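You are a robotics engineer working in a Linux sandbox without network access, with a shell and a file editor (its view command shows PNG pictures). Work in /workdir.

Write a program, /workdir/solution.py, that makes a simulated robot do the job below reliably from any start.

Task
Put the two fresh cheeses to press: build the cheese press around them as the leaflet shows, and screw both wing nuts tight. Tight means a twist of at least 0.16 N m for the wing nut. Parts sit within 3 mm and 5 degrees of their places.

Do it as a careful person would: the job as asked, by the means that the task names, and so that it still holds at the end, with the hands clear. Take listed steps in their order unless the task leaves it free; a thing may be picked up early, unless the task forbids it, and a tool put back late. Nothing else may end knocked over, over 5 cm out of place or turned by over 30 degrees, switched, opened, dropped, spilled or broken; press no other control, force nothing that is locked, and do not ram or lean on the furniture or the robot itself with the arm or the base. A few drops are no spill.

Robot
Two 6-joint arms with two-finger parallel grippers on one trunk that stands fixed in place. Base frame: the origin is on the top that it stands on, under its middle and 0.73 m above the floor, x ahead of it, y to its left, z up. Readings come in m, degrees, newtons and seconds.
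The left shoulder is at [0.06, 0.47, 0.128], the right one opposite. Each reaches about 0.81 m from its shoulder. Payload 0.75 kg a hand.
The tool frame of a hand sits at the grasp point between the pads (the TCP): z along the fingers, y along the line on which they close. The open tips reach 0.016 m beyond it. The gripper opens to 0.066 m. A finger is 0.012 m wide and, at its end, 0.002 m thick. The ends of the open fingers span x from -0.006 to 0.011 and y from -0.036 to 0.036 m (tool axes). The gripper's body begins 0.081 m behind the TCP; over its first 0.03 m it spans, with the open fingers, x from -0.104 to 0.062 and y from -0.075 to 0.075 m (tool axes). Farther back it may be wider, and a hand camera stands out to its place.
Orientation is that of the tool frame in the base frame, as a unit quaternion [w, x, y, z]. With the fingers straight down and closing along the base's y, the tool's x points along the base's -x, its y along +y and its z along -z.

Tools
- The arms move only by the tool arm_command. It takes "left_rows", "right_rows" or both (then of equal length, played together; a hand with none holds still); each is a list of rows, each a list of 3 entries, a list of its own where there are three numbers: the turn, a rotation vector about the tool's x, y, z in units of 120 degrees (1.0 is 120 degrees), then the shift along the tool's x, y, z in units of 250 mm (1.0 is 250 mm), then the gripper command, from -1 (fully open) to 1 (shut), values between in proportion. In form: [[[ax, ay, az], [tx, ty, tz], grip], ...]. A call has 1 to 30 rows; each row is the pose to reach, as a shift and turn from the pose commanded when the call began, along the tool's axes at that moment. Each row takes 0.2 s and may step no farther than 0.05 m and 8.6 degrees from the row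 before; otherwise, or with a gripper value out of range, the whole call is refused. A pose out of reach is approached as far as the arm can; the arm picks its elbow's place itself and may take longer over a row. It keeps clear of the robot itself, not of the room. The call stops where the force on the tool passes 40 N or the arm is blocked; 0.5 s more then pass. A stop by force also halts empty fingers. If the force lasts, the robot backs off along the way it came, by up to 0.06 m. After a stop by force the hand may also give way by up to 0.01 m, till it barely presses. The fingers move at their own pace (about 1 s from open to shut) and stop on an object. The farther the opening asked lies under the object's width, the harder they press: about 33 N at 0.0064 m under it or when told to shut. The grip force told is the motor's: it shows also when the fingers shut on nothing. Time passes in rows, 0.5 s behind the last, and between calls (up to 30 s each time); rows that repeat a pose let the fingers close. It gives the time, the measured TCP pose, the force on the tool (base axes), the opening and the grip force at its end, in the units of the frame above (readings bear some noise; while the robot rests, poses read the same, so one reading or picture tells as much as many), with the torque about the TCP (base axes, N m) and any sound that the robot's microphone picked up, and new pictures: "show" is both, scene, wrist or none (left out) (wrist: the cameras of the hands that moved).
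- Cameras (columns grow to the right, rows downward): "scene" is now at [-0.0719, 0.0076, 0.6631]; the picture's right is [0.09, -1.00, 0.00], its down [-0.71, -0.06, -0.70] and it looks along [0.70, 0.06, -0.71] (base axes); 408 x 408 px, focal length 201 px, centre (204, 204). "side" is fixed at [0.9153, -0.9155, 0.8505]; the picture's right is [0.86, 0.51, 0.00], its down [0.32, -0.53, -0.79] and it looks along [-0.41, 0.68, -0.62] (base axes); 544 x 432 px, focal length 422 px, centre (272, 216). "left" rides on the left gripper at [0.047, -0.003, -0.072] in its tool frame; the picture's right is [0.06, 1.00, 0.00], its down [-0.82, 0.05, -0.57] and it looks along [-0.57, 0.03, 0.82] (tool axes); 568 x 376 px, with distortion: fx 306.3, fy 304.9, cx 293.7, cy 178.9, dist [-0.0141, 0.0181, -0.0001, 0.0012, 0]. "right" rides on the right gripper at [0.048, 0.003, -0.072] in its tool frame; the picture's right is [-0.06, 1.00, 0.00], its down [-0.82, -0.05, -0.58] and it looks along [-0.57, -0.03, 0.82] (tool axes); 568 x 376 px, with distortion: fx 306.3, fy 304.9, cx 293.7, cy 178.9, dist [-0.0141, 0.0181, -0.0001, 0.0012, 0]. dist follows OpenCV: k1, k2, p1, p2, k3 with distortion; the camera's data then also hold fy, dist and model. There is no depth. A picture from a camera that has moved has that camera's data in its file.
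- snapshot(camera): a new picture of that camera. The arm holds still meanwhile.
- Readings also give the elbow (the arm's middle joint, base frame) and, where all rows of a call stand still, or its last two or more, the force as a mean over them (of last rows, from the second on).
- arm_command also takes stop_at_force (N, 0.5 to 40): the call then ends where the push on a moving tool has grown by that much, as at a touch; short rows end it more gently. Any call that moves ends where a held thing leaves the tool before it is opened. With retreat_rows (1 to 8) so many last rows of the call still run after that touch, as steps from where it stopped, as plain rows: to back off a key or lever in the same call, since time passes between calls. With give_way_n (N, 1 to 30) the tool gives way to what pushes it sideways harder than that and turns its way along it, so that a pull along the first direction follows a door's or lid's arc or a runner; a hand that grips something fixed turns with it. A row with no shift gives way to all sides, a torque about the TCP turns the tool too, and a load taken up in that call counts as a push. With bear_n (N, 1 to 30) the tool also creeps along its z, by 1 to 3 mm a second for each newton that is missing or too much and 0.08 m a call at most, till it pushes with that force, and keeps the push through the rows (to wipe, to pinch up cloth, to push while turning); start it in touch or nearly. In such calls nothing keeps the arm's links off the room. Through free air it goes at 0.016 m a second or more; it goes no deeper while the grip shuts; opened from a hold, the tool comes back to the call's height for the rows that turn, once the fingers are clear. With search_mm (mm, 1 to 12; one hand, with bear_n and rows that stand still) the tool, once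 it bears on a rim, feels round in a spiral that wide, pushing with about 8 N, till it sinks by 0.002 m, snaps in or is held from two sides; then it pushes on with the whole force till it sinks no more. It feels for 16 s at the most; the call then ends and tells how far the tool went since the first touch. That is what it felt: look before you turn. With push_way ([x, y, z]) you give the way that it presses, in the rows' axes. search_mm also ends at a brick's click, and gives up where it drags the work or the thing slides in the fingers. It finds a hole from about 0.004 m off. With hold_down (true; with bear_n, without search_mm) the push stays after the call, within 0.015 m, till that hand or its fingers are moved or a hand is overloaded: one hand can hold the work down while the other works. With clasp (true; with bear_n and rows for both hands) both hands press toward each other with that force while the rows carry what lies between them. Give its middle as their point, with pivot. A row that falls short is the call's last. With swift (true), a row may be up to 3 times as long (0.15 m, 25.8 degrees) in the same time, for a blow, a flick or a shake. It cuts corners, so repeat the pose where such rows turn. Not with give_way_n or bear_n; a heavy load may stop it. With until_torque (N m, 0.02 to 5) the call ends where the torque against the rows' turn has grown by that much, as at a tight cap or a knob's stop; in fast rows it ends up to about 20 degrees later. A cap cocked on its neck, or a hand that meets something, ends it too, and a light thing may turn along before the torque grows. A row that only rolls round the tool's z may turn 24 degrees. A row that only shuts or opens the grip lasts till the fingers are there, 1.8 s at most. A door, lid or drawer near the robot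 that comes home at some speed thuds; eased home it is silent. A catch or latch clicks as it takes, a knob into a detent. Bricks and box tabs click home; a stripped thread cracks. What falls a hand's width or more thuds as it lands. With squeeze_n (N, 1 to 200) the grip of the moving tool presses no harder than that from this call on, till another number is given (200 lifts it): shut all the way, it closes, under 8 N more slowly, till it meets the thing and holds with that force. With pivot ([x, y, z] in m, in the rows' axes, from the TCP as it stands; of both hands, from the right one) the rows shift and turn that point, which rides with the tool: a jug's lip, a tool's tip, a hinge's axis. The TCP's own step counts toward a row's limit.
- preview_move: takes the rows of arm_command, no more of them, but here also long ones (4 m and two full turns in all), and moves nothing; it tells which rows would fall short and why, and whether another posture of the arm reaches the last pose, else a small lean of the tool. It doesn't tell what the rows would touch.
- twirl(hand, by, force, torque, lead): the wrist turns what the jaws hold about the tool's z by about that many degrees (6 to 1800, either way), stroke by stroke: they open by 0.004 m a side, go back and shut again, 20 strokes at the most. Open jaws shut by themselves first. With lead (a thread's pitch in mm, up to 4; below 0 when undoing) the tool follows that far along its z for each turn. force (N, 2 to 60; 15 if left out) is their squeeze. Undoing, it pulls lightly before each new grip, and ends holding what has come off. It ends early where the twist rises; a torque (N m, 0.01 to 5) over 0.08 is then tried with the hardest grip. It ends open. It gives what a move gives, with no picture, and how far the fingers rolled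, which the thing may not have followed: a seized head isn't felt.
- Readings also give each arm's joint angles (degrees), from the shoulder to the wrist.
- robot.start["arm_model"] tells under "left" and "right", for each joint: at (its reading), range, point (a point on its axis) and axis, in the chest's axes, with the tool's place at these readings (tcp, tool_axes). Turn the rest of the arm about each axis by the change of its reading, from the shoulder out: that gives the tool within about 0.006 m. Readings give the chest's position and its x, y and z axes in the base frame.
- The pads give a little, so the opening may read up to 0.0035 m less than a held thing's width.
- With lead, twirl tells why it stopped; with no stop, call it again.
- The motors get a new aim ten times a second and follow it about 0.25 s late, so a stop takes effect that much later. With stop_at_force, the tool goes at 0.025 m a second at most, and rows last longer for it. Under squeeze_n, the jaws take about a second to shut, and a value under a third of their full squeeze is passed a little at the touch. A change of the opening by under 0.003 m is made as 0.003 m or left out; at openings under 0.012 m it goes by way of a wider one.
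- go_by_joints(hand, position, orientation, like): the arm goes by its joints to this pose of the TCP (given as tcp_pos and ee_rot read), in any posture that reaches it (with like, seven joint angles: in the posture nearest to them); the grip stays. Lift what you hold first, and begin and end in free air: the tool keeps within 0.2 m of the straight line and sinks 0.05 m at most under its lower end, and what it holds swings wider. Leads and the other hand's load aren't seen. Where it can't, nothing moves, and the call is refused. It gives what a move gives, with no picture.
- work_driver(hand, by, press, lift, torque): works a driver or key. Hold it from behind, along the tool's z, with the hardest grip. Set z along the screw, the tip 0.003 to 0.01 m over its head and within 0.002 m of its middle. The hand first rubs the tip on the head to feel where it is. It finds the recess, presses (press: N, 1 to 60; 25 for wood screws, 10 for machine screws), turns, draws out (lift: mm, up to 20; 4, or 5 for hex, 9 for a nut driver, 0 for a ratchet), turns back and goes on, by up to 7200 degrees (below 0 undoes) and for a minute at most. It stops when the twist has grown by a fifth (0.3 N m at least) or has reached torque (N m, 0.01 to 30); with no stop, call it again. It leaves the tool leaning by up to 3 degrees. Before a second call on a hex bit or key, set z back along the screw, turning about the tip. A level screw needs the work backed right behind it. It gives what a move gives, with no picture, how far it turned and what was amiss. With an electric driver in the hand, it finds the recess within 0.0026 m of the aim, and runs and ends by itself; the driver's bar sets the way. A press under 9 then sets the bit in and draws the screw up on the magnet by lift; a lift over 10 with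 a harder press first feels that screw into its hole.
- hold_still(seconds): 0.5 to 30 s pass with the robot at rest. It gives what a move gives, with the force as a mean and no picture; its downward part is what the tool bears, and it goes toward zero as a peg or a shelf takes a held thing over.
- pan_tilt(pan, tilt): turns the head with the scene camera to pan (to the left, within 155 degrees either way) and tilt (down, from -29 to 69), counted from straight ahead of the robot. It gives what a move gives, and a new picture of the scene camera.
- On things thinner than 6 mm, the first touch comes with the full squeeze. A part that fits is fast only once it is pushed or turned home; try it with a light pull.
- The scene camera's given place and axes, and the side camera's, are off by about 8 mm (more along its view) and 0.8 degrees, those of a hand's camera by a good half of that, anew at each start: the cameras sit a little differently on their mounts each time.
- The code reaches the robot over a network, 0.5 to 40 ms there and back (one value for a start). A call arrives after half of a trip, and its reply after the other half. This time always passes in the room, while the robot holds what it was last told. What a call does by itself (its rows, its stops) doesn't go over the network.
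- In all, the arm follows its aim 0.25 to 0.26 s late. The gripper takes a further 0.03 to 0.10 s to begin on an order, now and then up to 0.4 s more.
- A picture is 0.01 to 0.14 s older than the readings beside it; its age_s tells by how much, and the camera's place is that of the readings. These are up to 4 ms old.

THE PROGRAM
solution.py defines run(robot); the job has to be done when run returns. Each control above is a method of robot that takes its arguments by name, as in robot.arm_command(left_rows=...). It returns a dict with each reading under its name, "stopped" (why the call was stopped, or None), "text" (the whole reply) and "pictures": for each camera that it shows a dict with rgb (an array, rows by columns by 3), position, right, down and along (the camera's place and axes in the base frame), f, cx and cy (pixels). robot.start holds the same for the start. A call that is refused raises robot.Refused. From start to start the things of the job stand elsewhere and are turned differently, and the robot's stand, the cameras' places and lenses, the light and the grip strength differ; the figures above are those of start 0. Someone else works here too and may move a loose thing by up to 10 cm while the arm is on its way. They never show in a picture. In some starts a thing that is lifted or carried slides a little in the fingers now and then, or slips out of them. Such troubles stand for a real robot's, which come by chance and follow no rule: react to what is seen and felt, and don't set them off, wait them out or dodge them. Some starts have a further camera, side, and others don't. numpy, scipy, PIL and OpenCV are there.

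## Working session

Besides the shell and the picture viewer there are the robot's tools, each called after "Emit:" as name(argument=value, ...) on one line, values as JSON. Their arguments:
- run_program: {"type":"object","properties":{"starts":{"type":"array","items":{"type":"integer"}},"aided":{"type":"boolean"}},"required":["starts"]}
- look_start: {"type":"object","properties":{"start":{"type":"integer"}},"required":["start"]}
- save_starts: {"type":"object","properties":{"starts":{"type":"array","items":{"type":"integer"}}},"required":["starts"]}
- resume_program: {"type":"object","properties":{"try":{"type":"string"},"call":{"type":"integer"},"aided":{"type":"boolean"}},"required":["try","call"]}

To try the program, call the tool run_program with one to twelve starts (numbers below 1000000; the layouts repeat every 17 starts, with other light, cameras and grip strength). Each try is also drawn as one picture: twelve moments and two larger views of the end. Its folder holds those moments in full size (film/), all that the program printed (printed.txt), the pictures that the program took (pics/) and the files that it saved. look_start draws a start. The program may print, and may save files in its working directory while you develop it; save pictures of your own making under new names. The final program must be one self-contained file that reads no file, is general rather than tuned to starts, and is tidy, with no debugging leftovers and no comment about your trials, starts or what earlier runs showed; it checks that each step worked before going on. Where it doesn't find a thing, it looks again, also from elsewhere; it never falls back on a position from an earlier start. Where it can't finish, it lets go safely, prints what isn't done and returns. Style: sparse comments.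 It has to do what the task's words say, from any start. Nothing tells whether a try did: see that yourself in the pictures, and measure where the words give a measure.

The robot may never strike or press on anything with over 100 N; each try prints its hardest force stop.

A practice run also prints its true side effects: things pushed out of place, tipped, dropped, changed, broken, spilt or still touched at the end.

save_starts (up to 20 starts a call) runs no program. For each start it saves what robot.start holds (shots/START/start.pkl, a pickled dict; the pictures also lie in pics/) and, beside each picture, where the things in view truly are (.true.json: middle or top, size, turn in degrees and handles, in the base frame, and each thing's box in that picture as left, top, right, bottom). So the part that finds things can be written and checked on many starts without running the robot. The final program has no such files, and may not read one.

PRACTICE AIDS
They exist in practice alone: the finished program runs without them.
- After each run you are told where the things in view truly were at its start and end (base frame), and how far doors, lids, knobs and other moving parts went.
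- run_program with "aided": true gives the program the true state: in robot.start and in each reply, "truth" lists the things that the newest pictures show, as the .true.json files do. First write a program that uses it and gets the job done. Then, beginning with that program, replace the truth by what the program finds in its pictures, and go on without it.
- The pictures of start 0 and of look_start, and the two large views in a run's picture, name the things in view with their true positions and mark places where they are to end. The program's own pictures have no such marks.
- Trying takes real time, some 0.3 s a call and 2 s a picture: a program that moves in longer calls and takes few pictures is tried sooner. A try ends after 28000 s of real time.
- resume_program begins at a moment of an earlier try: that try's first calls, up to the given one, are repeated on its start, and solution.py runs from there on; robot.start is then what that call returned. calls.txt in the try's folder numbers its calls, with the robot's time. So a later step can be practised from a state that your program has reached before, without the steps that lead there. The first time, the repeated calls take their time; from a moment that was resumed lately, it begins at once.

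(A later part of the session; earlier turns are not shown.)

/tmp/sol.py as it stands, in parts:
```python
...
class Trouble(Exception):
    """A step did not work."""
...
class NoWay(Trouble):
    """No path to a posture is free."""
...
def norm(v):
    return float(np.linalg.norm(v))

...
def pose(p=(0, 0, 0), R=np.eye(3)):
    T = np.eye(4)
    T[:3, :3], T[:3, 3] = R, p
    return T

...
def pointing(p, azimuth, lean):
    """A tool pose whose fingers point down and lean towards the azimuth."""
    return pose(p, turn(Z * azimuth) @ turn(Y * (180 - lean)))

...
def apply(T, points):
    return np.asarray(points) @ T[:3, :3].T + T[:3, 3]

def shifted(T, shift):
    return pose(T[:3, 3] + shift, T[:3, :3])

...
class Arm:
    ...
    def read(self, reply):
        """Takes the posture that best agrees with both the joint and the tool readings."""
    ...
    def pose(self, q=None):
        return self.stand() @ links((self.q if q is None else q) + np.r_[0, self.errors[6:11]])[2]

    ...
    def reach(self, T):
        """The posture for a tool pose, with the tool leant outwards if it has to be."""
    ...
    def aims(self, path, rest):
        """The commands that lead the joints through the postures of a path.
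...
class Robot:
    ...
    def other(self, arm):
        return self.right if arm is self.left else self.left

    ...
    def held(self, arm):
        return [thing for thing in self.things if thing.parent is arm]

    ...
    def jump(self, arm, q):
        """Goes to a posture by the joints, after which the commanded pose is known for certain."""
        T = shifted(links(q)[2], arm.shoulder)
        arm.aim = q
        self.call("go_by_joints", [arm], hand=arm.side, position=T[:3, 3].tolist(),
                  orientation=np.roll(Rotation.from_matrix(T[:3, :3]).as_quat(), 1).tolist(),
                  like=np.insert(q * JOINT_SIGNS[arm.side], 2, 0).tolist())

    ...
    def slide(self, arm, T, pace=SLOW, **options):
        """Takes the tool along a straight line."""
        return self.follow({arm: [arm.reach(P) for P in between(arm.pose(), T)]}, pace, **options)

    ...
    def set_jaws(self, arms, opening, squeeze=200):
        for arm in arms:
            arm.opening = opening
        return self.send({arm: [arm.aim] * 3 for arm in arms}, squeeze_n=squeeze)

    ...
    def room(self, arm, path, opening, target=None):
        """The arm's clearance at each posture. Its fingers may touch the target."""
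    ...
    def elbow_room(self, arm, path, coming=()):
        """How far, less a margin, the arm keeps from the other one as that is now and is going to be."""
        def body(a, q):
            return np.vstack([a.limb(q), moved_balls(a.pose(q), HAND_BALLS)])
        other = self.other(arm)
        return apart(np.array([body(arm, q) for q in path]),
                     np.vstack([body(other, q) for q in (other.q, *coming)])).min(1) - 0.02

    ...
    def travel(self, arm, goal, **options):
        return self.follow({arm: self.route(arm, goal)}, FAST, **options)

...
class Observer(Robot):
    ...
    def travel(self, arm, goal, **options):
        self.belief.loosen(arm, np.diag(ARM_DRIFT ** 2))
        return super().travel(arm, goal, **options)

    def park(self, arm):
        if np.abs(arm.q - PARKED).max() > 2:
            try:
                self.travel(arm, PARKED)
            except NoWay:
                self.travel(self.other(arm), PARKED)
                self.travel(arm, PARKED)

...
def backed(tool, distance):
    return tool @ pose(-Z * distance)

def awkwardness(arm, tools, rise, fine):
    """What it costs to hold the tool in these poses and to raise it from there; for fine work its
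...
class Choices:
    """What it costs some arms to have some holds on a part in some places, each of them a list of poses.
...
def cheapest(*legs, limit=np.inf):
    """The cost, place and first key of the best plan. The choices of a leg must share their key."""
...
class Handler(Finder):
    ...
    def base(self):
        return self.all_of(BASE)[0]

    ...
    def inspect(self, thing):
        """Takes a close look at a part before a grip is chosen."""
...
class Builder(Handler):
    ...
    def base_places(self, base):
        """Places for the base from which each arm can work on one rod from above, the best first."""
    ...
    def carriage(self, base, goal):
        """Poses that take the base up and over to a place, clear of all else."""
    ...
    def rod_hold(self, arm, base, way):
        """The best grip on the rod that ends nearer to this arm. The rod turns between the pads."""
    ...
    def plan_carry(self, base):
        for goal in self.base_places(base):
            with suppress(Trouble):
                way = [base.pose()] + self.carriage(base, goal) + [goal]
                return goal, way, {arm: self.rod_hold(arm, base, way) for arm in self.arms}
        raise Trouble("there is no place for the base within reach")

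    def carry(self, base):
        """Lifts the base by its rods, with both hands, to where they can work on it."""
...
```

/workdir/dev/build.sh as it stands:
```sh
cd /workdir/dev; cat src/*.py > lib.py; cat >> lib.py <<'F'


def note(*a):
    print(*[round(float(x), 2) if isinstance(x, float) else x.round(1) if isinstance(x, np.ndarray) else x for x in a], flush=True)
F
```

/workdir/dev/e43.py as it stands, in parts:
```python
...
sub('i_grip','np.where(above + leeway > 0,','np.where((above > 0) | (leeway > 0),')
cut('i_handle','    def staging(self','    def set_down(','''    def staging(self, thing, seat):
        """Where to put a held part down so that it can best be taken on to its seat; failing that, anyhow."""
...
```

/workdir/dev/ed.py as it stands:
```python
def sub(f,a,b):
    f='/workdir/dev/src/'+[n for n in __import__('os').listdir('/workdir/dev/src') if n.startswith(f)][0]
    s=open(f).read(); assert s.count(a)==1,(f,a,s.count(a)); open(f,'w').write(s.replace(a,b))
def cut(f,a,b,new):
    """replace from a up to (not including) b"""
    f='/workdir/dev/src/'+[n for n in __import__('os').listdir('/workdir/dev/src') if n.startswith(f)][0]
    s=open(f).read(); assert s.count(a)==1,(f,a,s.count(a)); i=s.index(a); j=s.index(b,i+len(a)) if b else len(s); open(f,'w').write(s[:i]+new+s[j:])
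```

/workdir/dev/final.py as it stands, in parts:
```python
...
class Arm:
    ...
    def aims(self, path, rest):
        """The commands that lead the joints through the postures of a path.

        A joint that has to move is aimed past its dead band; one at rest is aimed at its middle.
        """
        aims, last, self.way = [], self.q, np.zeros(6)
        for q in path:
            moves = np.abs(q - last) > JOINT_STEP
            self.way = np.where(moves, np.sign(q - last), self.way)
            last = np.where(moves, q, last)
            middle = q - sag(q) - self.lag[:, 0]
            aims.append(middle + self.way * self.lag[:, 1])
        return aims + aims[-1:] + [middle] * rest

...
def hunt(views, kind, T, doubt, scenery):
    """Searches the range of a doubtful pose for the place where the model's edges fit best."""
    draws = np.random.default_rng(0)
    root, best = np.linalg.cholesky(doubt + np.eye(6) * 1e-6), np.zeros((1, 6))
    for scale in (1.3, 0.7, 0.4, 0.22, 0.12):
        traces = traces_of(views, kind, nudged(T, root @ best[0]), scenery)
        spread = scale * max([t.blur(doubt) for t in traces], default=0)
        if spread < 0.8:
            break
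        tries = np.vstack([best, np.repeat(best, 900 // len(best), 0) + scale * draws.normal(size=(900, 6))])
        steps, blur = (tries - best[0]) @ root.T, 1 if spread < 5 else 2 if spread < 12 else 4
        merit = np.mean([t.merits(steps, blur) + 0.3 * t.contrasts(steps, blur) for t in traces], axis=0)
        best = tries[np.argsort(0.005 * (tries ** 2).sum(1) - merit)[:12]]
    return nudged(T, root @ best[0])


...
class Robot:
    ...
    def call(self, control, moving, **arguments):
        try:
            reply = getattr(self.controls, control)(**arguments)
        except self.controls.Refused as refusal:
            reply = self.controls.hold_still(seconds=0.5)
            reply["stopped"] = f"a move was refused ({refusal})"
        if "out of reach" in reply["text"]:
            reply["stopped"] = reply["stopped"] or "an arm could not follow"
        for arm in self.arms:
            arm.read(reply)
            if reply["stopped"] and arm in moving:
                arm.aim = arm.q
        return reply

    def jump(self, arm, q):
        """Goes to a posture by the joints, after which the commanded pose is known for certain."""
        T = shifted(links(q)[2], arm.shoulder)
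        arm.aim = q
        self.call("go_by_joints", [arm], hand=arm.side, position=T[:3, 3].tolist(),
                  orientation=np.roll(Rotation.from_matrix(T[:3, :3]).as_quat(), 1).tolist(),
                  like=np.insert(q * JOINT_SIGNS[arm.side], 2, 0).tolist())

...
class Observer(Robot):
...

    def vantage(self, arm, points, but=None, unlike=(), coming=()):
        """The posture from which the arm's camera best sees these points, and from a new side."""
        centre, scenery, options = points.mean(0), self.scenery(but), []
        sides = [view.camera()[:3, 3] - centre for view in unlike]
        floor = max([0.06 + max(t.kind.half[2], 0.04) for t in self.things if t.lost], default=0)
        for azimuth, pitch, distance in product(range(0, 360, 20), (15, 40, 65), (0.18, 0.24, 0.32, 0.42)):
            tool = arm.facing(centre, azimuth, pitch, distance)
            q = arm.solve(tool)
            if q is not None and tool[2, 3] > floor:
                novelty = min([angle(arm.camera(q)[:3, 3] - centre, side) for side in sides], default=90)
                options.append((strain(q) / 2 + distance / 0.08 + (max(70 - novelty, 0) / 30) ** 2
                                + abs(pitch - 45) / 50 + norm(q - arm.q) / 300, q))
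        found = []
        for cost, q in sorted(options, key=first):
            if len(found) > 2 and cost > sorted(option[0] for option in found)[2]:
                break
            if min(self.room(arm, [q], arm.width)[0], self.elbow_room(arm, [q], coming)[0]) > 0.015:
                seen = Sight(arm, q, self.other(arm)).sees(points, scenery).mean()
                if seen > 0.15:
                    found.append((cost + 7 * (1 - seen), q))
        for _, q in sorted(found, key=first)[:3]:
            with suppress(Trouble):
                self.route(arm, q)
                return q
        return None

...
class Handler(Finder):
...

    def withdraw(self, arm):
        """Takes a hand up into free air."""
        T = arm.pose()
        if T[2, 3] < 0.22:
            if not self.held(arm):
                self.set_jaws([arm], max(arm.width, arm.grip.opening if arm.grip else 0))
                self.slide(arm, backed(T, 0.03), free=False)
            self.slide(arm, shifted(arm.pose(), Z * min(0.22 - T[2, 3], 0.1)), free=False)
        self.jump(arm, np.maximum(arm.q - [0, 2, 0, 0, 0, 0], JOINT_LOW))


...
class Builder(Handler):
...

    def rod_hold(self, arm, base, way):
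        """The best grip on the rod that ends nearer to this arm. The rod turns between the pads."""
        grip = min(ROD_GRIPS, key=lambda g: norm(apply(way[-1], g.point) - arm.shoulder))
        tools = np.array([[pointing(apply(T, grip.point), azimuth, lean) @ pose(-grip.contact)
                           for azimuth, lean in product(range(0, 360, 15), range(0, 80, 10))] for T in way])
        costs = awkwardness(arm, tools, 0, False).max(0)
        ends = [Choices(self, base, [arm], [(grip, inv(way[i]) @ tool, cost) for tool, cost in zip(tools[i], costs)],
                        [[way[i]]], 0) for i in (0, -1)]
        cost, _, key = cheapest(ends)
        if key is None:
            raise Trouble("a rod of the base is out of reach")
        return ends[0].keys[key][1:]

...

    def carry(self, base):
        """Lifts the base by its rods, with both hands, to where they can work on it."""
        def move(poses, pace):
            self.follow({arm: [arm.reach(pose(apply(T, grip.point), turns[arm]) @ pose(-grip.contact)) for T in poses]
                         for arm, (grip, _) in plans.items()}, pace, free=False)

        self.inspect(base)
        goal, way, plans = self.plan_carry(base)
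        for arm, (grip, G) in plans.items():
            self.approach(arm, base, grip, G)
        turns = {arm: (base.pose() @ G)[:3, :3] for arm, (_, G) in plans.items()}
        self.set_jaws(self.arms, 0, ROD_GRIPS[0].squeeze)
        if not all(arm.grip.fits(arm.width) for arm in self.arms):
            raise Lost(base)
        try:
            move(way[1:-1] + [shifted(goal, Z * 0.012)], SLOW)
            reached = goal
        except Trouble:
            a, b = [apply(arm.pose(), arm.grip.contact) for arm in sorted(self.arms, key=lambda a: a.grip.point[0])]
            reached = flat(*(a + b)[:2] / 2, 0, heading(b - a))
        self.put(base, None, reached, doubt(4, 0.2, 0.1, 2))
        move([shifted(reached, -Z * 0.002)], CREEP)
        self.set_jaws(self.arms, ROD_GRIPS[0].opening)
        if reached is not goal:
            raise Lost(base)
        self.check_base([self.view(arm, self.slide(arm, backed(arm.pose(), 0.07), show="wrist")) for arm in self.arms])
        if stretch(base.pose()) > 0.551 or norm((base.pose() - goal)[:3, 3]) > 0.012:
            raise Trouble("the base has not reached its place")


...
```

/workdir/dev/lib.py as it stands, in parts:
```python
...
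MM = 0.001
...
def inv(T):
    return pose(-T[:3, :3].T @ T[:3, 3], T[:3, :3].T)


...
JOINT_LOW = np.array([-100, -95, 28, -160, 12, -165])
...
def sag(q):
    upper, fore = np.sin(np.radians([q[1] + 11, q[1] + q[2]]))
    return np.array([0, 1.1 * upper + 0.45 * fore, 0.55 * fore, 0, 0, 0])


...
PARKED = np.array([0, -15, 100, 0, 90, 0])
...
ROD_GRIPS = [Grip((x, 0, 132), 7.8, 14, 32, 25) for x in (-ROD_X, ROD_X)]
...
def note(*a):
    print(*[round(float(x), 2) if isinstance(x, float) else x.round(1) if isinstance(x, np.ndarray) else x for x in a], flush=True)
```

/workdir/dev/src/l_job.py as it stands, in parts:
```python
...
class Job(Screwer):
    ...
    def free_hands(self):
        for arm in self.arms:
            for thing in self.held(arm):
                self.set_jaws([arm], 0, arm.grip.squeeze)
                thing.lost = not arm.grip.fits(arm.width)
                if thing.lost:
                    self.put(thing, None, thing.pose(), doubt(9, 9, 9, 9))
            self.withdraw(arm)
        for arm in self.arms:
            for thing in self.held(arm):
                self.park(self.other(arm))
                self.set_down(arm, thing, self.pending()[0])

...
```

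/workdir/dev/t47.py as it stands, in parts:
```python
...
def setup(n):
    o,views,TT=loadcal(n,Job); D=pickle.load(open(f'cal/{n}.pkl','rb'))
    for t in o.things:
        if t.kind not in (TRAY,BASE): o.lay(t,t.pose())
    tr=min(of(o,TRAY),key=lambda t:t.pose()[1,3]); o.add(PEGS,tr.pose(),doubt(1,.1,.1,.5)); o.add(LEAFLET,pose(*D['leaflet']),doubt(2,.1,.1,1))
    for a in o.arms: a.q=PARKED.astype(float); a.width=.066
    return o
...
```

```bash
cd /workdir/dev; cat > e46.py <<'E'
from ed import *
sub('d_','return aims + aims[-1:] + [middle] * rest','return aims + aims[-1:] + [middle] * int(rest)')
cut('g_','        if "out of reach" in reply["text"]:','    def jump(','''        for arm in self.arms:
            arm.read(reply)
            if arm in moving and "commanded pose is now the measured" in reply["text"]:
                arm.aim = arm.q
            elif arm in moving and (reply["stopped"] or "out of reach" in reply["text"]):
                arm.aim = arm.q - sag(arm.q) - arm.lag[:, 0]
                reply["stopped"] = reply["stopped"] or "an arm could not follow"
        return reply

''')
sub('g_','''        draws = np.random.default_rng(0)
        pairs''','''        if self.elbow_room(arm, [goal])[0] < -0.015:
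            raise NoWay("the other arm is in the way")
        draws = np.random.default_rng(0)
        pairs''')
sub('h_look','''        floor = max([0.06 + max(t.kind.half[2], 0.04) for t in self.things if t.lost], default=0)
''','')
sub('h_look','tool[2, 3] > floor:','tool[2, 3] > self.floor():')
sub('h_look','''    def vantage(self''','''    def floor(self):
        """The height above which a hand is clear of lost parts."""
        return max([0.06 + max(t.kind.half[2], 0.04) for t in self.things if t.lost], default=0)

    def vantage(self''')
cut('i_handle','    def withdraw(self',None,'''    def engaged(self, arm):
        return bool(self.held(arm) or arm.pose()[2, 3] < self.floor() or self.room(arm, [arm.q], arm.width)[0] < 0.012)

    def withdraw(self, arm):
        """Takes a hand up from among the things."""
        if not self.held(arm):
            self.set_jaws([arm], max(arm.width, arm.grip.opening if arm.grip else 0))
            self.slide(arm, backed(arm.pose(), 0.03), free=False)
        rise = np.clip(0.22 - arm.pose()[2, 3], 0.01, 0.1)
        self.slide(arm, shifted(arm.pose(), Z * rise), free=False)


''')
cut('l_','''            self.withdraw(arm)
''','        for arm in self.arms:\n            for thing in self.held(arm):\n                self.park','''        for arm in sorted(self.arms, key=self.engaged):
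            with suppress(Trouble):
                if self.engaged(arm):
                    self.withdraw(arm)
            self.jump(arm, np.maximum(arm.q - [0, 2, 0, 0, 0, 0], JOINT_LOW))
            with suppress(NoWay):
                if not self.held(arm):
                    self.travel(arm, PARKED)
''')
sub('j_','''        self.inspect(base)
''','''        self.inspect(base)
        self.park(self.right)
''')
E
python e46.py; bash build.sh; cat > t82.py <<'E'
from t47 import *
lib.note=lambda *a:None
for n in range(102,119):
    o=setup(n); b=o.base; goal,way,plans=o.plan_carry(b); out=[]
    turns={a:(b.pose()@G)[:3,:3] for a,(_,G) in plans.items()}
    tool=lambda a,T:pose(apply(T,plans[a][0].point),turns[a])@pose(-plans[a][0].contact)
    for T,bl,br in [(way[0],0,.07)]+[(T,0,0) for T in way[::4]]+[(goal,.07,0),(goal,.07,.07)]:
        o.left.q=o.left.reach(backed(tool(o.left,T),bl)); out.append(round(o.elbow_room(o.right,[o.right.reach(backed(tool(o.right,T),br))])[0]/MM+20))
    print(n,out)
E
export OMP_NUM_THREADS=1 OPENBLAS_NUM_THREADS=1; python t82.py; sed -n '/def free_hands/,/def in_seat/p' src/l_job.py
```

```text
102 [93, 61, 61, 94, 115, 157, 189]
103 [80, 38, 38, 88, 129, 165, 189]
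104 [37, 73, 73, 83, 107, 145, 153]
105 [-2, 3, 3, 52, 87, 116, 143, 173]
106 [79, 75, 75, 63, 97, 99]
107 [33, 71, 71, 88, 117, 156, 177]
108 [111, 68, 68, 71, 75, 89, 110]
109 [90, 53, 53, 53, 73, 79]
110 [105, 71, 71, 87, 110, 142]
111 [120, 92, 92, 91, 99, 119]
112 [147, 124, 124, 139, 141, 141, 141, 141, 175, 225]
113 [14, 25, 25, 76, 101, 130, 160, 189]
114 [105, 54, 54, 71, 79, 116, 124]
115 [114, 88, 88, 89, 90, 131, 132]
116 [101, 72, 72, 82, 107, 118, 150, 171]
117 [74, 73, 73, 81, 78, 109, 107]
118 [81, 46, 46, 96, 132, 166, 198]
    def free_hands(self):
        for arm in self.arms:
            for thing in self.held(arm):
                self.set_jaws([arm], 0, arm.grip.squeeze)
                thing.lost = not arm.grip.fits(arm.width)
                if thing.lost:
                    self.put(thing, None, thing.pose(), doubt(9, 9, 9, 9))
        for arm in sorted(self.arms, key=self.engaged):
            with suppress(Trouble):
                if self.engaged(arm):
                    self.withdraw(arm)
            self.jump(arm, np.maximum(arm.q - [0, 2, 0, 0, 0, 0], JOINT_LOW))
            with suppress(NoWay):
                if not self.held(arm):
                    self.travel(arm, PARKED)
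        for arm in self.arms:
            for thing in self.held(arm):
                self.park(self.other(arm))
                self.set_down(arm, thing, self.pending()[0])

    def in_seat(self, thing, seat):
```

```bash
cd /workdir/dev; cat > e47.py <<'E'
from ed import *
sub('j_','''        self.inspect(base)
        self.park(self.right)
''','''        self.inspect(base)
        for arm in self.arms:
            self.park(arm)
''')
cut('j_','    def rod_hold(self','    def carry(self','''    def rod_hold(self, arm, base, way, coming=()):
        """The cost, grip and tool pose for the rod that ends nearer to this arm. It turns between the pads."""
        grip = min(ROD_GRIPS, key=lambda g: norm(apply(way[-1], g.point) - arm.shoulder))
        tools = np.array([[pointing(apply(T, grip.point), azimuth, lean) @ pose(-grip.contact)
                           for azimuth, lean in product(range(0, 360, 15), range(0, 80, 10))] for T in way])
        costs = awkwardness(arm, tools, 0, False).max(0)
        for i in np.flatnonzero(np.isfinite(costs)):
            room = self.elbow_room(arm, [arm.reach(backed(tools[0, i], back)) for back in (0, 0.07)], coming).min()
            costs[i] += (max(0.02 - room, 0) / 0.01) ** 2 if room > -0.01 else np.inf
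        ends = [Choices(self, base, [arm], [(grip, inv(way[i]) @ tool, cost) for tool, cost in zip(tools[i], costs)],
                        [[way[i]]], 0) for i in (0, -1)]
        cost, _, key = cheapest(ends)
        if key is None:
            raise Trouble("a rod of the base is out of reach")
        note("   rod", arm.side, cost)
        return cost, *ends[0].keys[key][1:]

    def rod_holds(self, base, way):
        """The best pair of holds; either arm may have the first choice."""
        pairs = []
        for arm in self.arms:
            with suppress(Trouble):
                cost, grip, G = self.rod_hold(arm, base, way)
                coming = [arm.reach(backed(base.pose() @ G, back)) for back in (0, 0.07)]
                second = self.rod_hold(self.other(arm), base, way, coming)
                pairs.append((cost + second[0], {arm: (grip, G), self.other(arm): second[1:]}))
        return [holds for _, holds in sorted(pairs, key=first)]

    def plan_carry(self, base):
        for goal in self.base_places(base):
            with suppress(Trouble):
                way = [base.pose()] + self.carriage(base, goal) + [goal]
                for holds in self.rod_holds(base, way):
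                    return goal, way, holds
        raise Trouble("there is no place for the base within reach")

''')
E
python e47.py; bash build.sh; export OMP_NUM_THREADS=1 OPENBLAS_NUM_THREADS=1; sed -i 's/^lib.note=lambda \*a:None/lib.note=lambda *a:print("%s%.1f"%(a[1][0],a[2]),end=" ")/' t82.py; time python t82.py
```

```text
l3.3 r2.8 r2.7 l3.4 102 [100, 77, 77, 108, 134, 169, 203]
l5.2 r2.7 r1.9 l7.2 103 [99, 64, 64, 93, 126, 161, 185]
l1.6 r1.7 r1.7 l1.6 104 [55, 76, 76, 96, 102, 142, 156]
l1.1 r6.9 r6.0 l3.4 105 [37, 65, 65, 75, 107, 125, 152, 194]
l0.8 r0.7 r0.7 l0.8 106 [79, 75, 75, 63, 97, 99]
l1.6 r3.0 r3.0 l2.2 107 [58, 78, 78, 104, 118, 158, 185]
l0.2 r1.8 r1.8 l0.2 108 [111, 68, 68, 71, 75, 89, 110]
l0.2 r1.2 r1.2 l0.2 109 [90, 53, 53, 53, 73, 79]
l0.2 r2.8 r2.8 l0.2 110 [105, 71, 71, 87, 110, 142]
l0.6 r1.9 r1.9 l0.6 111 [120, 92, 92, 91, 99, 119]
l2.0 r8.3 r8.3 l2.0 112 [147, 124, 124, 139, 141, 141, 141, 141, 175, 225]
l1.9 r6.7 r5.7 l3.9 113 [73, 73, 73, 115, 141, 139, 179, 224]
l2.2 r0.8 r0.7 l2.5 114 [108, 52, 52, 84, 93, 128, 132]
l1.8 r0.7 r0.7 l1.8 115 [114, 88, 88, 89, 90, 131, 132]
l3.2 r2.4 r1.8 l3.3 116 [114, 79, 79, 97, 116, 119, 159, 181]
l1.3 r0.8 r0.8 l1.3 117 [74, 73, 73, 81, 78, 109, 107]
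l4.4 r4.0 r3.0 l4.6 118 [93, 74, 74, 114, 135, 174, 205]
real	0m37.990s
user	0m36.864s
sys	0m0.794s
```

Emit:
run_program(starts=[128,130], aided=true)

```text
start 128: the program ran to its end; ended at 1180 s after 459 calls; force stops 0; side effects: none; picture: runs/045_start128/film.png
truly, at the start (base frame, m): cheese press base middle [0.467, 0.076, 0.08], turned 79.0 degrees; whey pan middle [0.434, -0.349, 0.019], turned -90.0 degrees; press bar middle [0.53, -0.174, 0.019], turned -177.0 degrees; cheese hoop middle [0.54, 0.493, 0.03], turned -67.0 degrees; fresh cheese middle [0.499, 0.276, 0.025], turned -114.0 degrees; cheese follower middle [0.418, 0.346, 0.028], turned 31.0 degrees; press spring middle [0.64, -0.38, 0.015], turned -15.0 degrees; spring collar middle [0.655, -0.289, 0.015], turned 93.0 degrees; cheese hoop middle [0.654, 0.431, 0.034], turned 52.0 degrees; fresh cheese middle [0.669, 0.328, 0.025], turned 79.0 degrees; cheese follower middle [0.423, 0.453, 0.028], turned 136.0 degrees; press spring middle [0.596, -0.306, 0.025], turned -166.0 degrees; spring collar middle [0.517, -0.371, 0.015], turned -91.0 degrees; wing nut middle [0.613, -0.221, 0.018], turned 8.0 degrees; wing nut middle [0.459, -0.123, 0.008], turned -120.0 degrees; leaflet middle [0.243, -0.079, 0.133], turned 93.0 degrees
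truly, at the end (base frame, m): cheese press base middle [0.413, 0.023, 0.08], turned 92.0 degrees; whey pan middle [0.413, 0.023, 0.027], turned -88.0 degrees; press bar middle [0.412, 0.023, 0.101], turned -88.0 degrees; cheese hoop middle [0.412, 0.063, 0.046], turned -128.0 degrees; fresh cheese middle [0.414, -0.015, 0.041], turned -175.0 degrees; cheese follower middle [0.415, -0.016, 0.074], turned 99.0 degrees; press spring middle [0.418, -0.078, 0.125], turned 66.0 degrees; spring collar middle [0.409, 0.124, 0.145], turned 107.0 degrees; cheese hoop middle [0.415, -0.016, 0.046], turned -65.0 degrees; fresh cheese middle [0.412, 0.062, 0.041], turned 32.0 degrees; cheese follower middle [0.413, 0.063, 0.074], turned 170.0 degrees; press spring middle [0.408, 0.125, 0.125], turned -27.0 degrees; spring collar middle [0.417, -0.079, 0.145], turned -174.0 degrees; wing nut middle [0.611, -0.222, 0.018], turned 8.0 degrees; wing nut middle [0.459, -0.123, 0.008], turned -120.0 degrees; cheese hoop board middle [0.524, 0.354, 0.005], turned 90.0 degrees

start 130: the program ran to its end; ended at 1710 s after 726 calls; force stops 0; side effects: none; picture: runs/045_start130/film.png
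truly, at the start (base frame, m): cheese press base middle [0.494, -0.031, 0.08], turned 174.0 degrees; whey pan middle [0.47, -0.395, 0.019], turned -180.0 degrees; press bar middle [0.521, -0.238, 0.019], turned -17.0 degrees; cheese hoop middle [0.646, 0.196, 0.034], turned 128.0 degrees; fresh cheese middle [0.516, 0.207, 0.025], turned 137.0 degrees; cheese follower middle [0.44, 0.153, 0.028], turned 167.0 degrees; press spring middle [0.639, -0.314, 0.025], turned -145.0 degrees; spring collar middle [0.616, -0.484, 0.005], turned -43.0 degrees; cheese hoop middle [0.626, 0.35, 0.034], turned -5.0 degrees; fresh cheese middle [0.399, 0.35, 0.025], turned -180.0 degrees; cheese follower middle [0.355, 0.273, 0.024], turned -1.0 degrees; press spring middle [0.465, -0.495, 0.009], turned 0.0 degrees; spring collar middle [0.39, -0.316, 0.015], turned 119.0 degrees; wing nut middle [0.626, -0.397, 0.018], turned 135.0 degrees; wing nut middle [0.593, -0.338, 0.021], turned 90.0 degrees; leaflet middle [0.179, -0.071, 0.133], turned 90.0 degrees
truly, at the end (base frame, m): cheese press base middle [0.354, -0.026, 0.08], turned 87.0 degrees; whey pan middle [0.355, -0.026, 0.027], turned 87.0 degrees; press bar middle [0.355, -0.025, 0.101], turned 87.0 degrees; cheese hoop middle [0.352, -0.067, 0.046], turned 87.0 degrees; fresh cheese middle [0.352, -0.067, 0.041], turned 136.0 degrees; cheese follower middle [0.352, -0.068, 0.074], turned -120.0 degrees; press spring middle [0.36, 0.077, 0.125], turned -96.0 degrees; spring collar middle [0.35, -0.127, 0.145], turned -143.0 degrees; cheese hoop middle [0.357, 0.013, 0.046], turned 53.0 degrees; fresh cheese middle [0.357, 0.012, 0.041], turned -66.0 degrees; cheese follower middle [0.357, 0.014, 0.074], turned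 80.0 degrees; press spring middle [0.349, -0.127, 0.125], turned -123.0 degrees; spring collar middle [0.36, 0.076, 0.145], turned 28.0 degrees; wing nut middle [0.349, -0.127, 0.162], turned -40.0 degrees; wing nut middle [0.36, 0.076, 0.162], turned 139.0 degrees; press bar board middle [0.525, -0.35, 0.009], turned 90.0 degrees
```

```bash
cd /workdir/dev; python lg.py 045 | cut -c1-2500; export OMP_NUM_THREADS=1 OPENBLAS_NUM_THREADS=1; python moved.py "045*" 3.5
```

```text
045_start128 0base@2 117s; 0base@20 base [ 3.9 -6.8  0.2 -0.  -0.1 -2.7] 56s; 1pan@39 d1.42r . c56/55,2.2,0.5 [RECOVER the whey pan is not in its seat]; 1pan@66 d1.54l ~whey . c59/60,0.3,0.1 44s; 2hoop@87 d1.86l . c70/70,0.5,0.2 57s; 3hoop@111 d0.85l . c75/75,0.3,0.2 49s; 4chee@132 d1.84l . c42/65,3.8,1.3 59s; 5chee@156 d1.78l ~chee . c42/52,1.8,2.3 53s; 6foll@180 d1.57l . c59/62,0.9,-0.0 54s; 7foll@202 d0.39l . c59/68,1.0,-1.3 49s; 8bar@227 d2.59r miss1.3/2.1 . . c81/81,0.8,-0.4 117s; 9spri@275 d5.56r miss1.2/0.4 . c38/65,3.0,13.5 [RECOVER the spring is not in its seat]; 9spri@311 ~spri d0.71l ~spri . c67/66,0.5,-0.1 58s; 10spri@333 d1.21r miss0.8/0.9 . c63/73,2.4,-0.9 81s; 11coll@362 ~coll d4.19r . c74/74,0.8,-0.4 67s; 12coll@389 d0.89r ~coll . c72/76,0.8,0.0 63s; 13nut@413 i49 dinfF [RECOVER no hand can get at the wing nut]; 13nut@419 i54 dinfF [RECOVER no hand can get at the wing nut]; 13nut@424 i54 dinfF [RECOVER no hand can get at the wing nut]; 13nut@429 i53 dinfF [RECOVER no hand can get at the wing nut]; 13nut@434 i51 dinfF [RECOVER no hand can get at the wing nut]; 13nut@439 i52 dinfF [RECOVER no hand can get at the wing nut]; 13nut@444 i50 dinfF [RECOVER no hand can get at the wing nut]; 13nut@449 i50 dinfF [RECOVER no hand can get at the wing nut]; 13nut@454 i49 dinfF [Stopped: dev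 limit: no hand can get at the wing nut. Not done: place a wing nut, place a w] 

045_start130 0base@2 113s; 0base@20 ~pres base [-1.3  0.3  0.1 -0.1 -0.1  0.6] 63s; 1pan@41 d0.65r [! 51 stopped in row 22 (right hand): the held thing left the tool; the commanded pose is n] [RECOVER stopped in row 22 (right hand): the held thing left the tool; the commanded pose i] [in seat? 0.69 0.25] c66/69,4.2,0.8 [RECOVER the whey pan is not in its seat]; 1pan@65 d1.83l . c60/59,0.9,0.0 49s; 2hoop@87 d2.48l ~hoop . c75/74,1.6,0.1 49s; 3hoop@109 d1.6l . c75/75,0.4,0.3 58s; 4chee@134 d1.41l [! 142 stopped in row 7 (left hand): the held thing left the tool; the commanded pose is no] [RECOVER stopped in row 7 (left hand): the held thing left the tool; the commanded pose is ] ?chee1.13 V1.05/1.07; 4chee@155 d1.4l . c42/51,2.0,1.1 60s; 5chee@178 d0.66l . c44/52,1.1,3.2 58s; 6foll@202 d1.11l . c53/53,1.2,0.0 56s; 7foll@225 i57 d0.76l . c61/63,1.4,-0.2 60s; 8bar@251 d0.72r [! 262 stopped in row 6 (right hand): the held thing left the tool; the commanded pose is n] [RECOVER stopped in row 6 (right hand): the held thing left the tool; the commanded pose is] ?bar0.96 V1.06/0.99; 8bar@274 ~bar d1.14r . miss1.1/2.5 miss1.0/2.7 . c84/84,0.5,-0.6 148s; 9spri@323 ~spri d1.95r rejspri . c67/71,1.3,0.1 70s; 10spri@348 ~spri d3.26r ~spri . c62/68,1.0,-1.2 70s; 11coll@371 d2.05r . c73/73,0.5,-0.1 59s; 12coll@393 d1.57r . c73/75,0.7,0.0 64s; 13nut@420 d1.64r . c65/65,0.5,0.1 65s; 13nut@441|||||||||||| z162.4 t27.] 273s; 14nut@542 ~wing i57 dinfF S11.06r sd73 54s; 14nut@558 ~wing d9.3r S5.96r a52 a55 sd51 49s; 14nut@575 d0.15r . c66/67,0.3,-0.1 64s; 14nut@599||||||||||||| z161.5 t26.] 301s [The press is built and both wing nuts are tight.] 

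045_start128 
045_start130 
```

```bash
cd /workdir/dev; export OMP_NUM_THREADS=1 OPENBLAS_NUM_THREADS=1; cat calls.py | head -30; python show.py 045*128:state_13_419:414-414 045*128:trouble_5:52-60; sed -n '/== 1 whey pan call 39/,/== 2/p' /workdir/runs/045_start128/notes.txt | head -32 | cut -c1-160
```

```text
"""calls.py run a b [side]"""
from show import *
d=glob.glob('/workdir/runs/'+sys.argv[1])[0]; log=getlog(d); a,b=int(sys.argv[2]),int(sys.argv[3]); o=at(d,'state_end*'); names=sys.argv[5:] 
arm=o.left if sys.argv[4]=='l' else o.right; s=arm.side
for i in range(a,b+1):
    l=log[i]; r=l['r']; arm.read(r); T=arm.pose(); n=len(l['kw'].get(s+'_rows',[]))
    if not n and l['kind']=='arm_command' and not r['pictures']: continue
    tr=[(np.round(np.array(t['centre'])/MM).astype(int).tolist(),t.get('tilt')) for t in r.get('truth') or [] if any(x in t['name'] for x in names) and 'board' not in t['name']]
    print(i,l['kind'][:3],n,'t%.0f'%r['time'],(T[:3,3]/MM).round(1),arm.q.round().astype(int),'w%.1f g%.0f'%(arm.width/MM,r[s+'_finger_force']),np.round(r[s+'_force']),(r['stopped'] or '')[:60],*tr)
== 1 whey pan call 39
   inspect 0.73 1 [-0.   0.   0.1  0.1 -0.   0. ]
   direct 1.42 right
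   approach 0.76 [-0.  -0.1  0.   0.  -0.1  0. ]
   approach 0.76 [-0.1 -0.1  0.1  0.1 -0.1  0. ]
   width 2.4
   hold 0.59 1
   picked [ 0.6  0.3 -0.4  0.6  0.8  0.7]
   hold 0.62 1
      base [93.   4.7]
      base [61.3 52.7 84.9  3.2]
   hold 0.63 2
      look [ 0.8  0.1 11.3 -0.5  0.  -0.1]
   hover [-0.1  0.5  3.  -0.  -0.1  0.1] [ 51.  39.  67.  18.  61. 134.]
   probe 0.0 [ 0.7  0.7 -3.9  0.2 -0.2  0. ]
      base [60.1 58.3 87.6  8.4]
   hold 0.64 2
      look [ 0.7  1.5  0.5  0.5 -0.3 -0. ]
   aside 1.7 above -0.4
      base [91.8 16.  93.2 18.8 60.2 62.9]
   confirm 0.56 0.55 aside 2.2 height 0.5 [ 0.7  2.  -0.1 -0.4  0.1  0.1] [ 1.   0.7 -1.2 -0.2 -0.5  0.1]
lib.py", line 1743, in confirm call 62
   RECOVER the whey pan is not in its seat
== 1 whey pan call 66
   inspect 0.72 1 [ 0.1 -0.8 -1.6 -0.1 -0.4 -0.2]
   direct 1.54 left
   approach 0.72 [-0.   0.1  0.3 -0.   0.1  0. ]
   approach 0.64 [-0.1  0.2  0.7  0.1  0.2  0.1]
   width 2.4
      shifted whey pan [35.  65.  65.6] [-0.3  0.6 -9.   0.1  2.9  0.6]
   hold 0.60 1
   picked [ 2.1 -0.3  8.8  2.9  0.2 -1.1]Traceback (most recent call last):
  File "/workdir/dev/show.py", line 23, in <module>
    run,name,calls=spec.split(':'); d=glob.glob('/workdir/runs/'+run)[0]; o=at(d,name+'*'); log=getlog(d); a,b=map(int,calls.split('-'))
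                                                                            ~~^^^^^^^^^^^^
  File "/workdir/dev/show.py", line 7, in at
    x=undump(glob.glob(f'{d}/{name}')[0]); return x[0] if isinstance(x,tuple) else x
             ~~~~~~~~~~~~~~~~~~~~~~~~^^^
IndexError: list index out of range
```

View /workdir/dev/m.png

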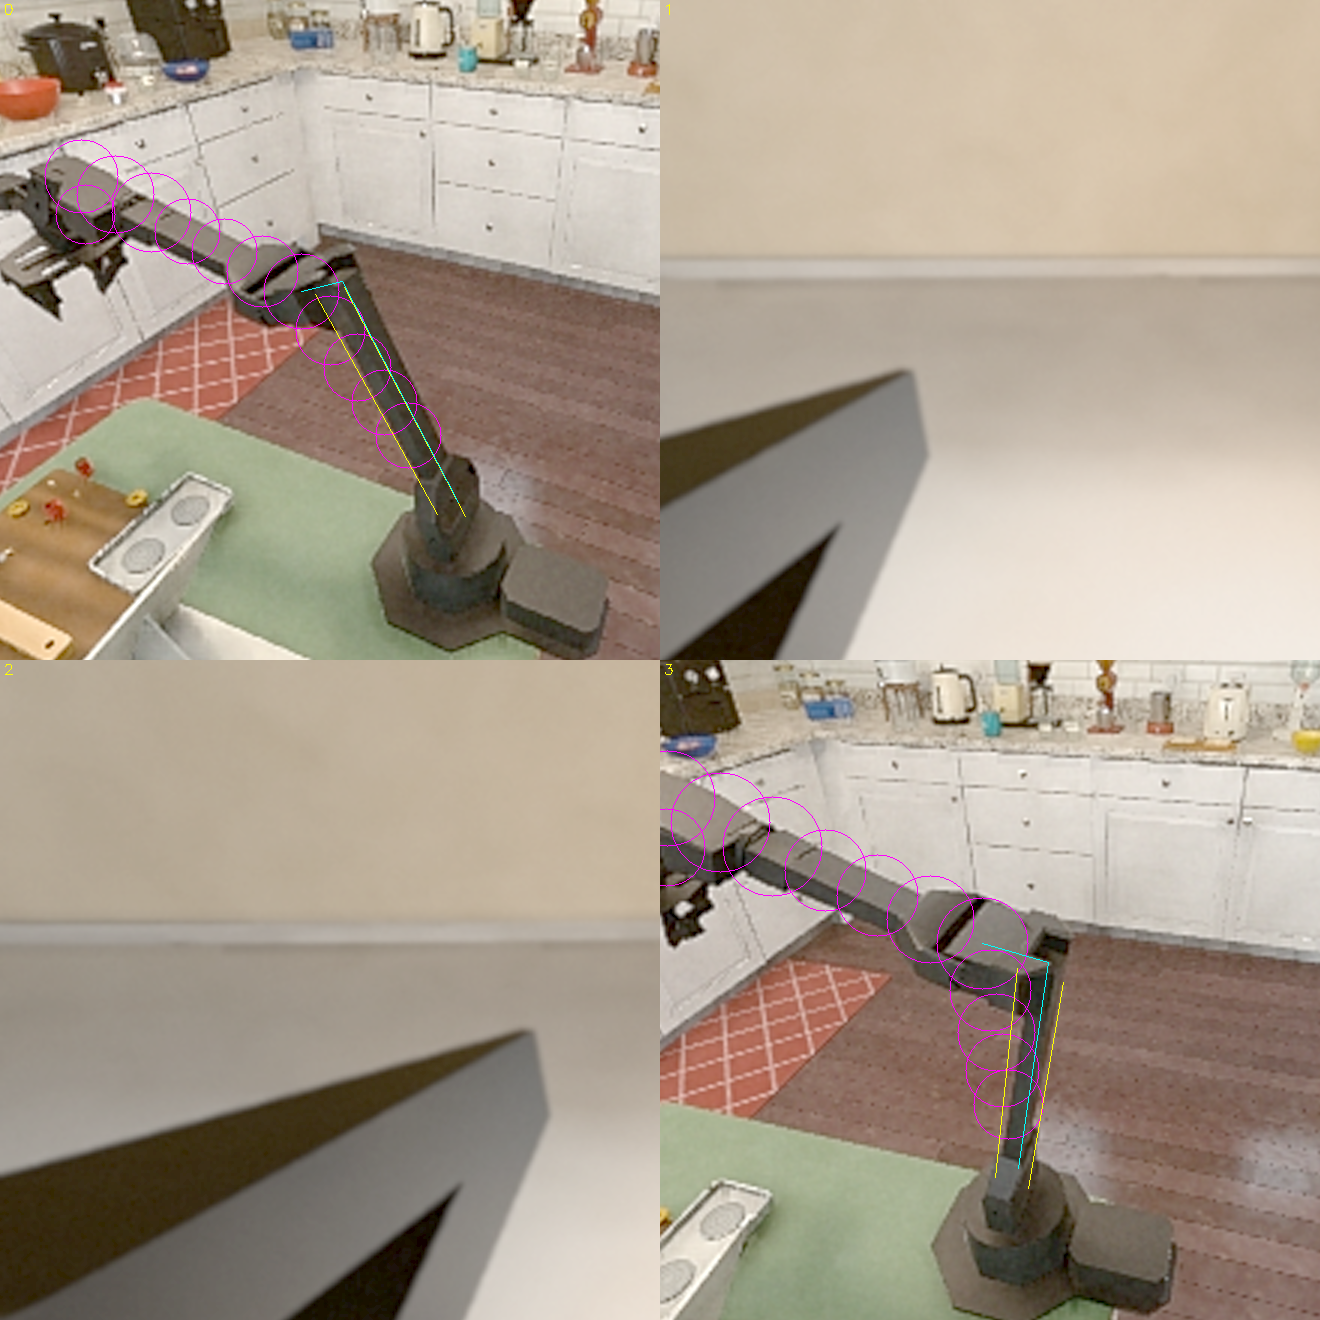

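```bash
cd /workdir/dev; ls; wc src/*.py; cat make.sh build.sh
```

```text
__pycache__
a.txt
a2.txt
aid.py
b.txt
b2.txt
build.sh
cal
calls.py
cams.pkl
cams2.pkl
carry_old.txt
colours.pkl
dv.py
e1.py
e2.py
e41.py
e42.py
e43.py
e44.py
e45.py
e46.py
e47.py
ed.py
err11.pkl
err7.pkl
err8.pkl
ex.py
final.py
geo.py
geom.pkl
kc.py
kin.py
lg.py
lib.py
lib_new.py
m.png
make.sh
mont.py
moved.py
off.py
p.prof
plan.sh
rec.py
rec102.txt
rec103.txt
rec104.txt
rec105.txt
rec106.txt
rec107.txt
rec108.txt
rec109.txt
rec110.txt
rec111.txt
rec112.txt
rec113.txt
rec114.txt
rec115.txt
rec116.txt
rec117.txt
rec118.txt
replay.py
show.py
sides_a.png
sides_b.png
src
src_old1
src_old2
src_old3
src_old4
t1.py
t10.py
t11.py
t12.py
t13.py
t14.py
t15.py
t16.py
t17.py
t18.py
t19.py
t2.py
t20.py
t21.py
t22.py
t23.py
t24.py
t25.py
t26.py
t27.py
t28.py
t29.py
t3.py
t30.py
t31.py
t32.py
t33.py
t34.py
t35.py
t36.py
t37.py
t38.py
t39.py
t4.py
t40.py
t41.py
t42.py
t43.py
t44.py
t45.py
t46.py
t47.py
t48.py
t49.py
t5.py
t50.py
t51.py
t52.py
t53.py
t54.py
t55.py
t56.py
t57.py
t58.py
t59.py
t6.py
t60.py
t61.py
t62.py
t63.py
t64.py
t65.py
t66.py
t67.py
t68.py
t69.py
t7.py
t70.py
t71.py
t72.py
t73.py
t74.py
t75.py
t76.py
t77.py
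t78.py
t79.py
t8.py
t80.py
t81.py
t82.py
t9.py
tab.py
   121    398   2874 src/a_geom.py
   118    657   5135 src/b_shapes.py
    87    680   4827 src/c_kinds.py
   205   1367   9857 src/d_arm.py
   243   1626  13074 src/e_view.py
    92    423   3584 src/f_belief.py
   177   1035   8904 src/g_motion.py
   137    783   6630 src/h_look.py
   207   1402  11468 src/h_seek.py
   125    907   6664 src/i_grip.py
   287   1807  15489 src/i_handle.py
   182   1220   9564 src/j_press.py
    83    511   3952 src/k_screw.py
   114    453   4694 src/l_job.py
  2178  13269 106716 total
cd /workdir/dev; cat src/*.py | grep -v '^ *note(' | cat -s > /tmp/sol.py
python - <<'F'
import re,ast
s=open('/tmp/sol.py').read()
s=re.sub(r'\n+(?=(class |def |# -----))',r'\n\n\n',s)
s=re.sub(r'(# -{20,}[^\n]*)\n+(?=\S)',lambda m:m.group(1)+'\n\n',s)
ast.parse(s); open('/workdir/dev/final.py','w').write(s.rstrip()+'\n')
F
wc final.py
cd /workdir/dev; cat src/*.py > lib.py; cat >> lib.py <<'F'


def note(*a):
    print(*[round(float(x), 2) if isinstance(x, float) else x.round(1) if isinstance(x, np.ndarray) else x for x in a], flush=True)
F
```

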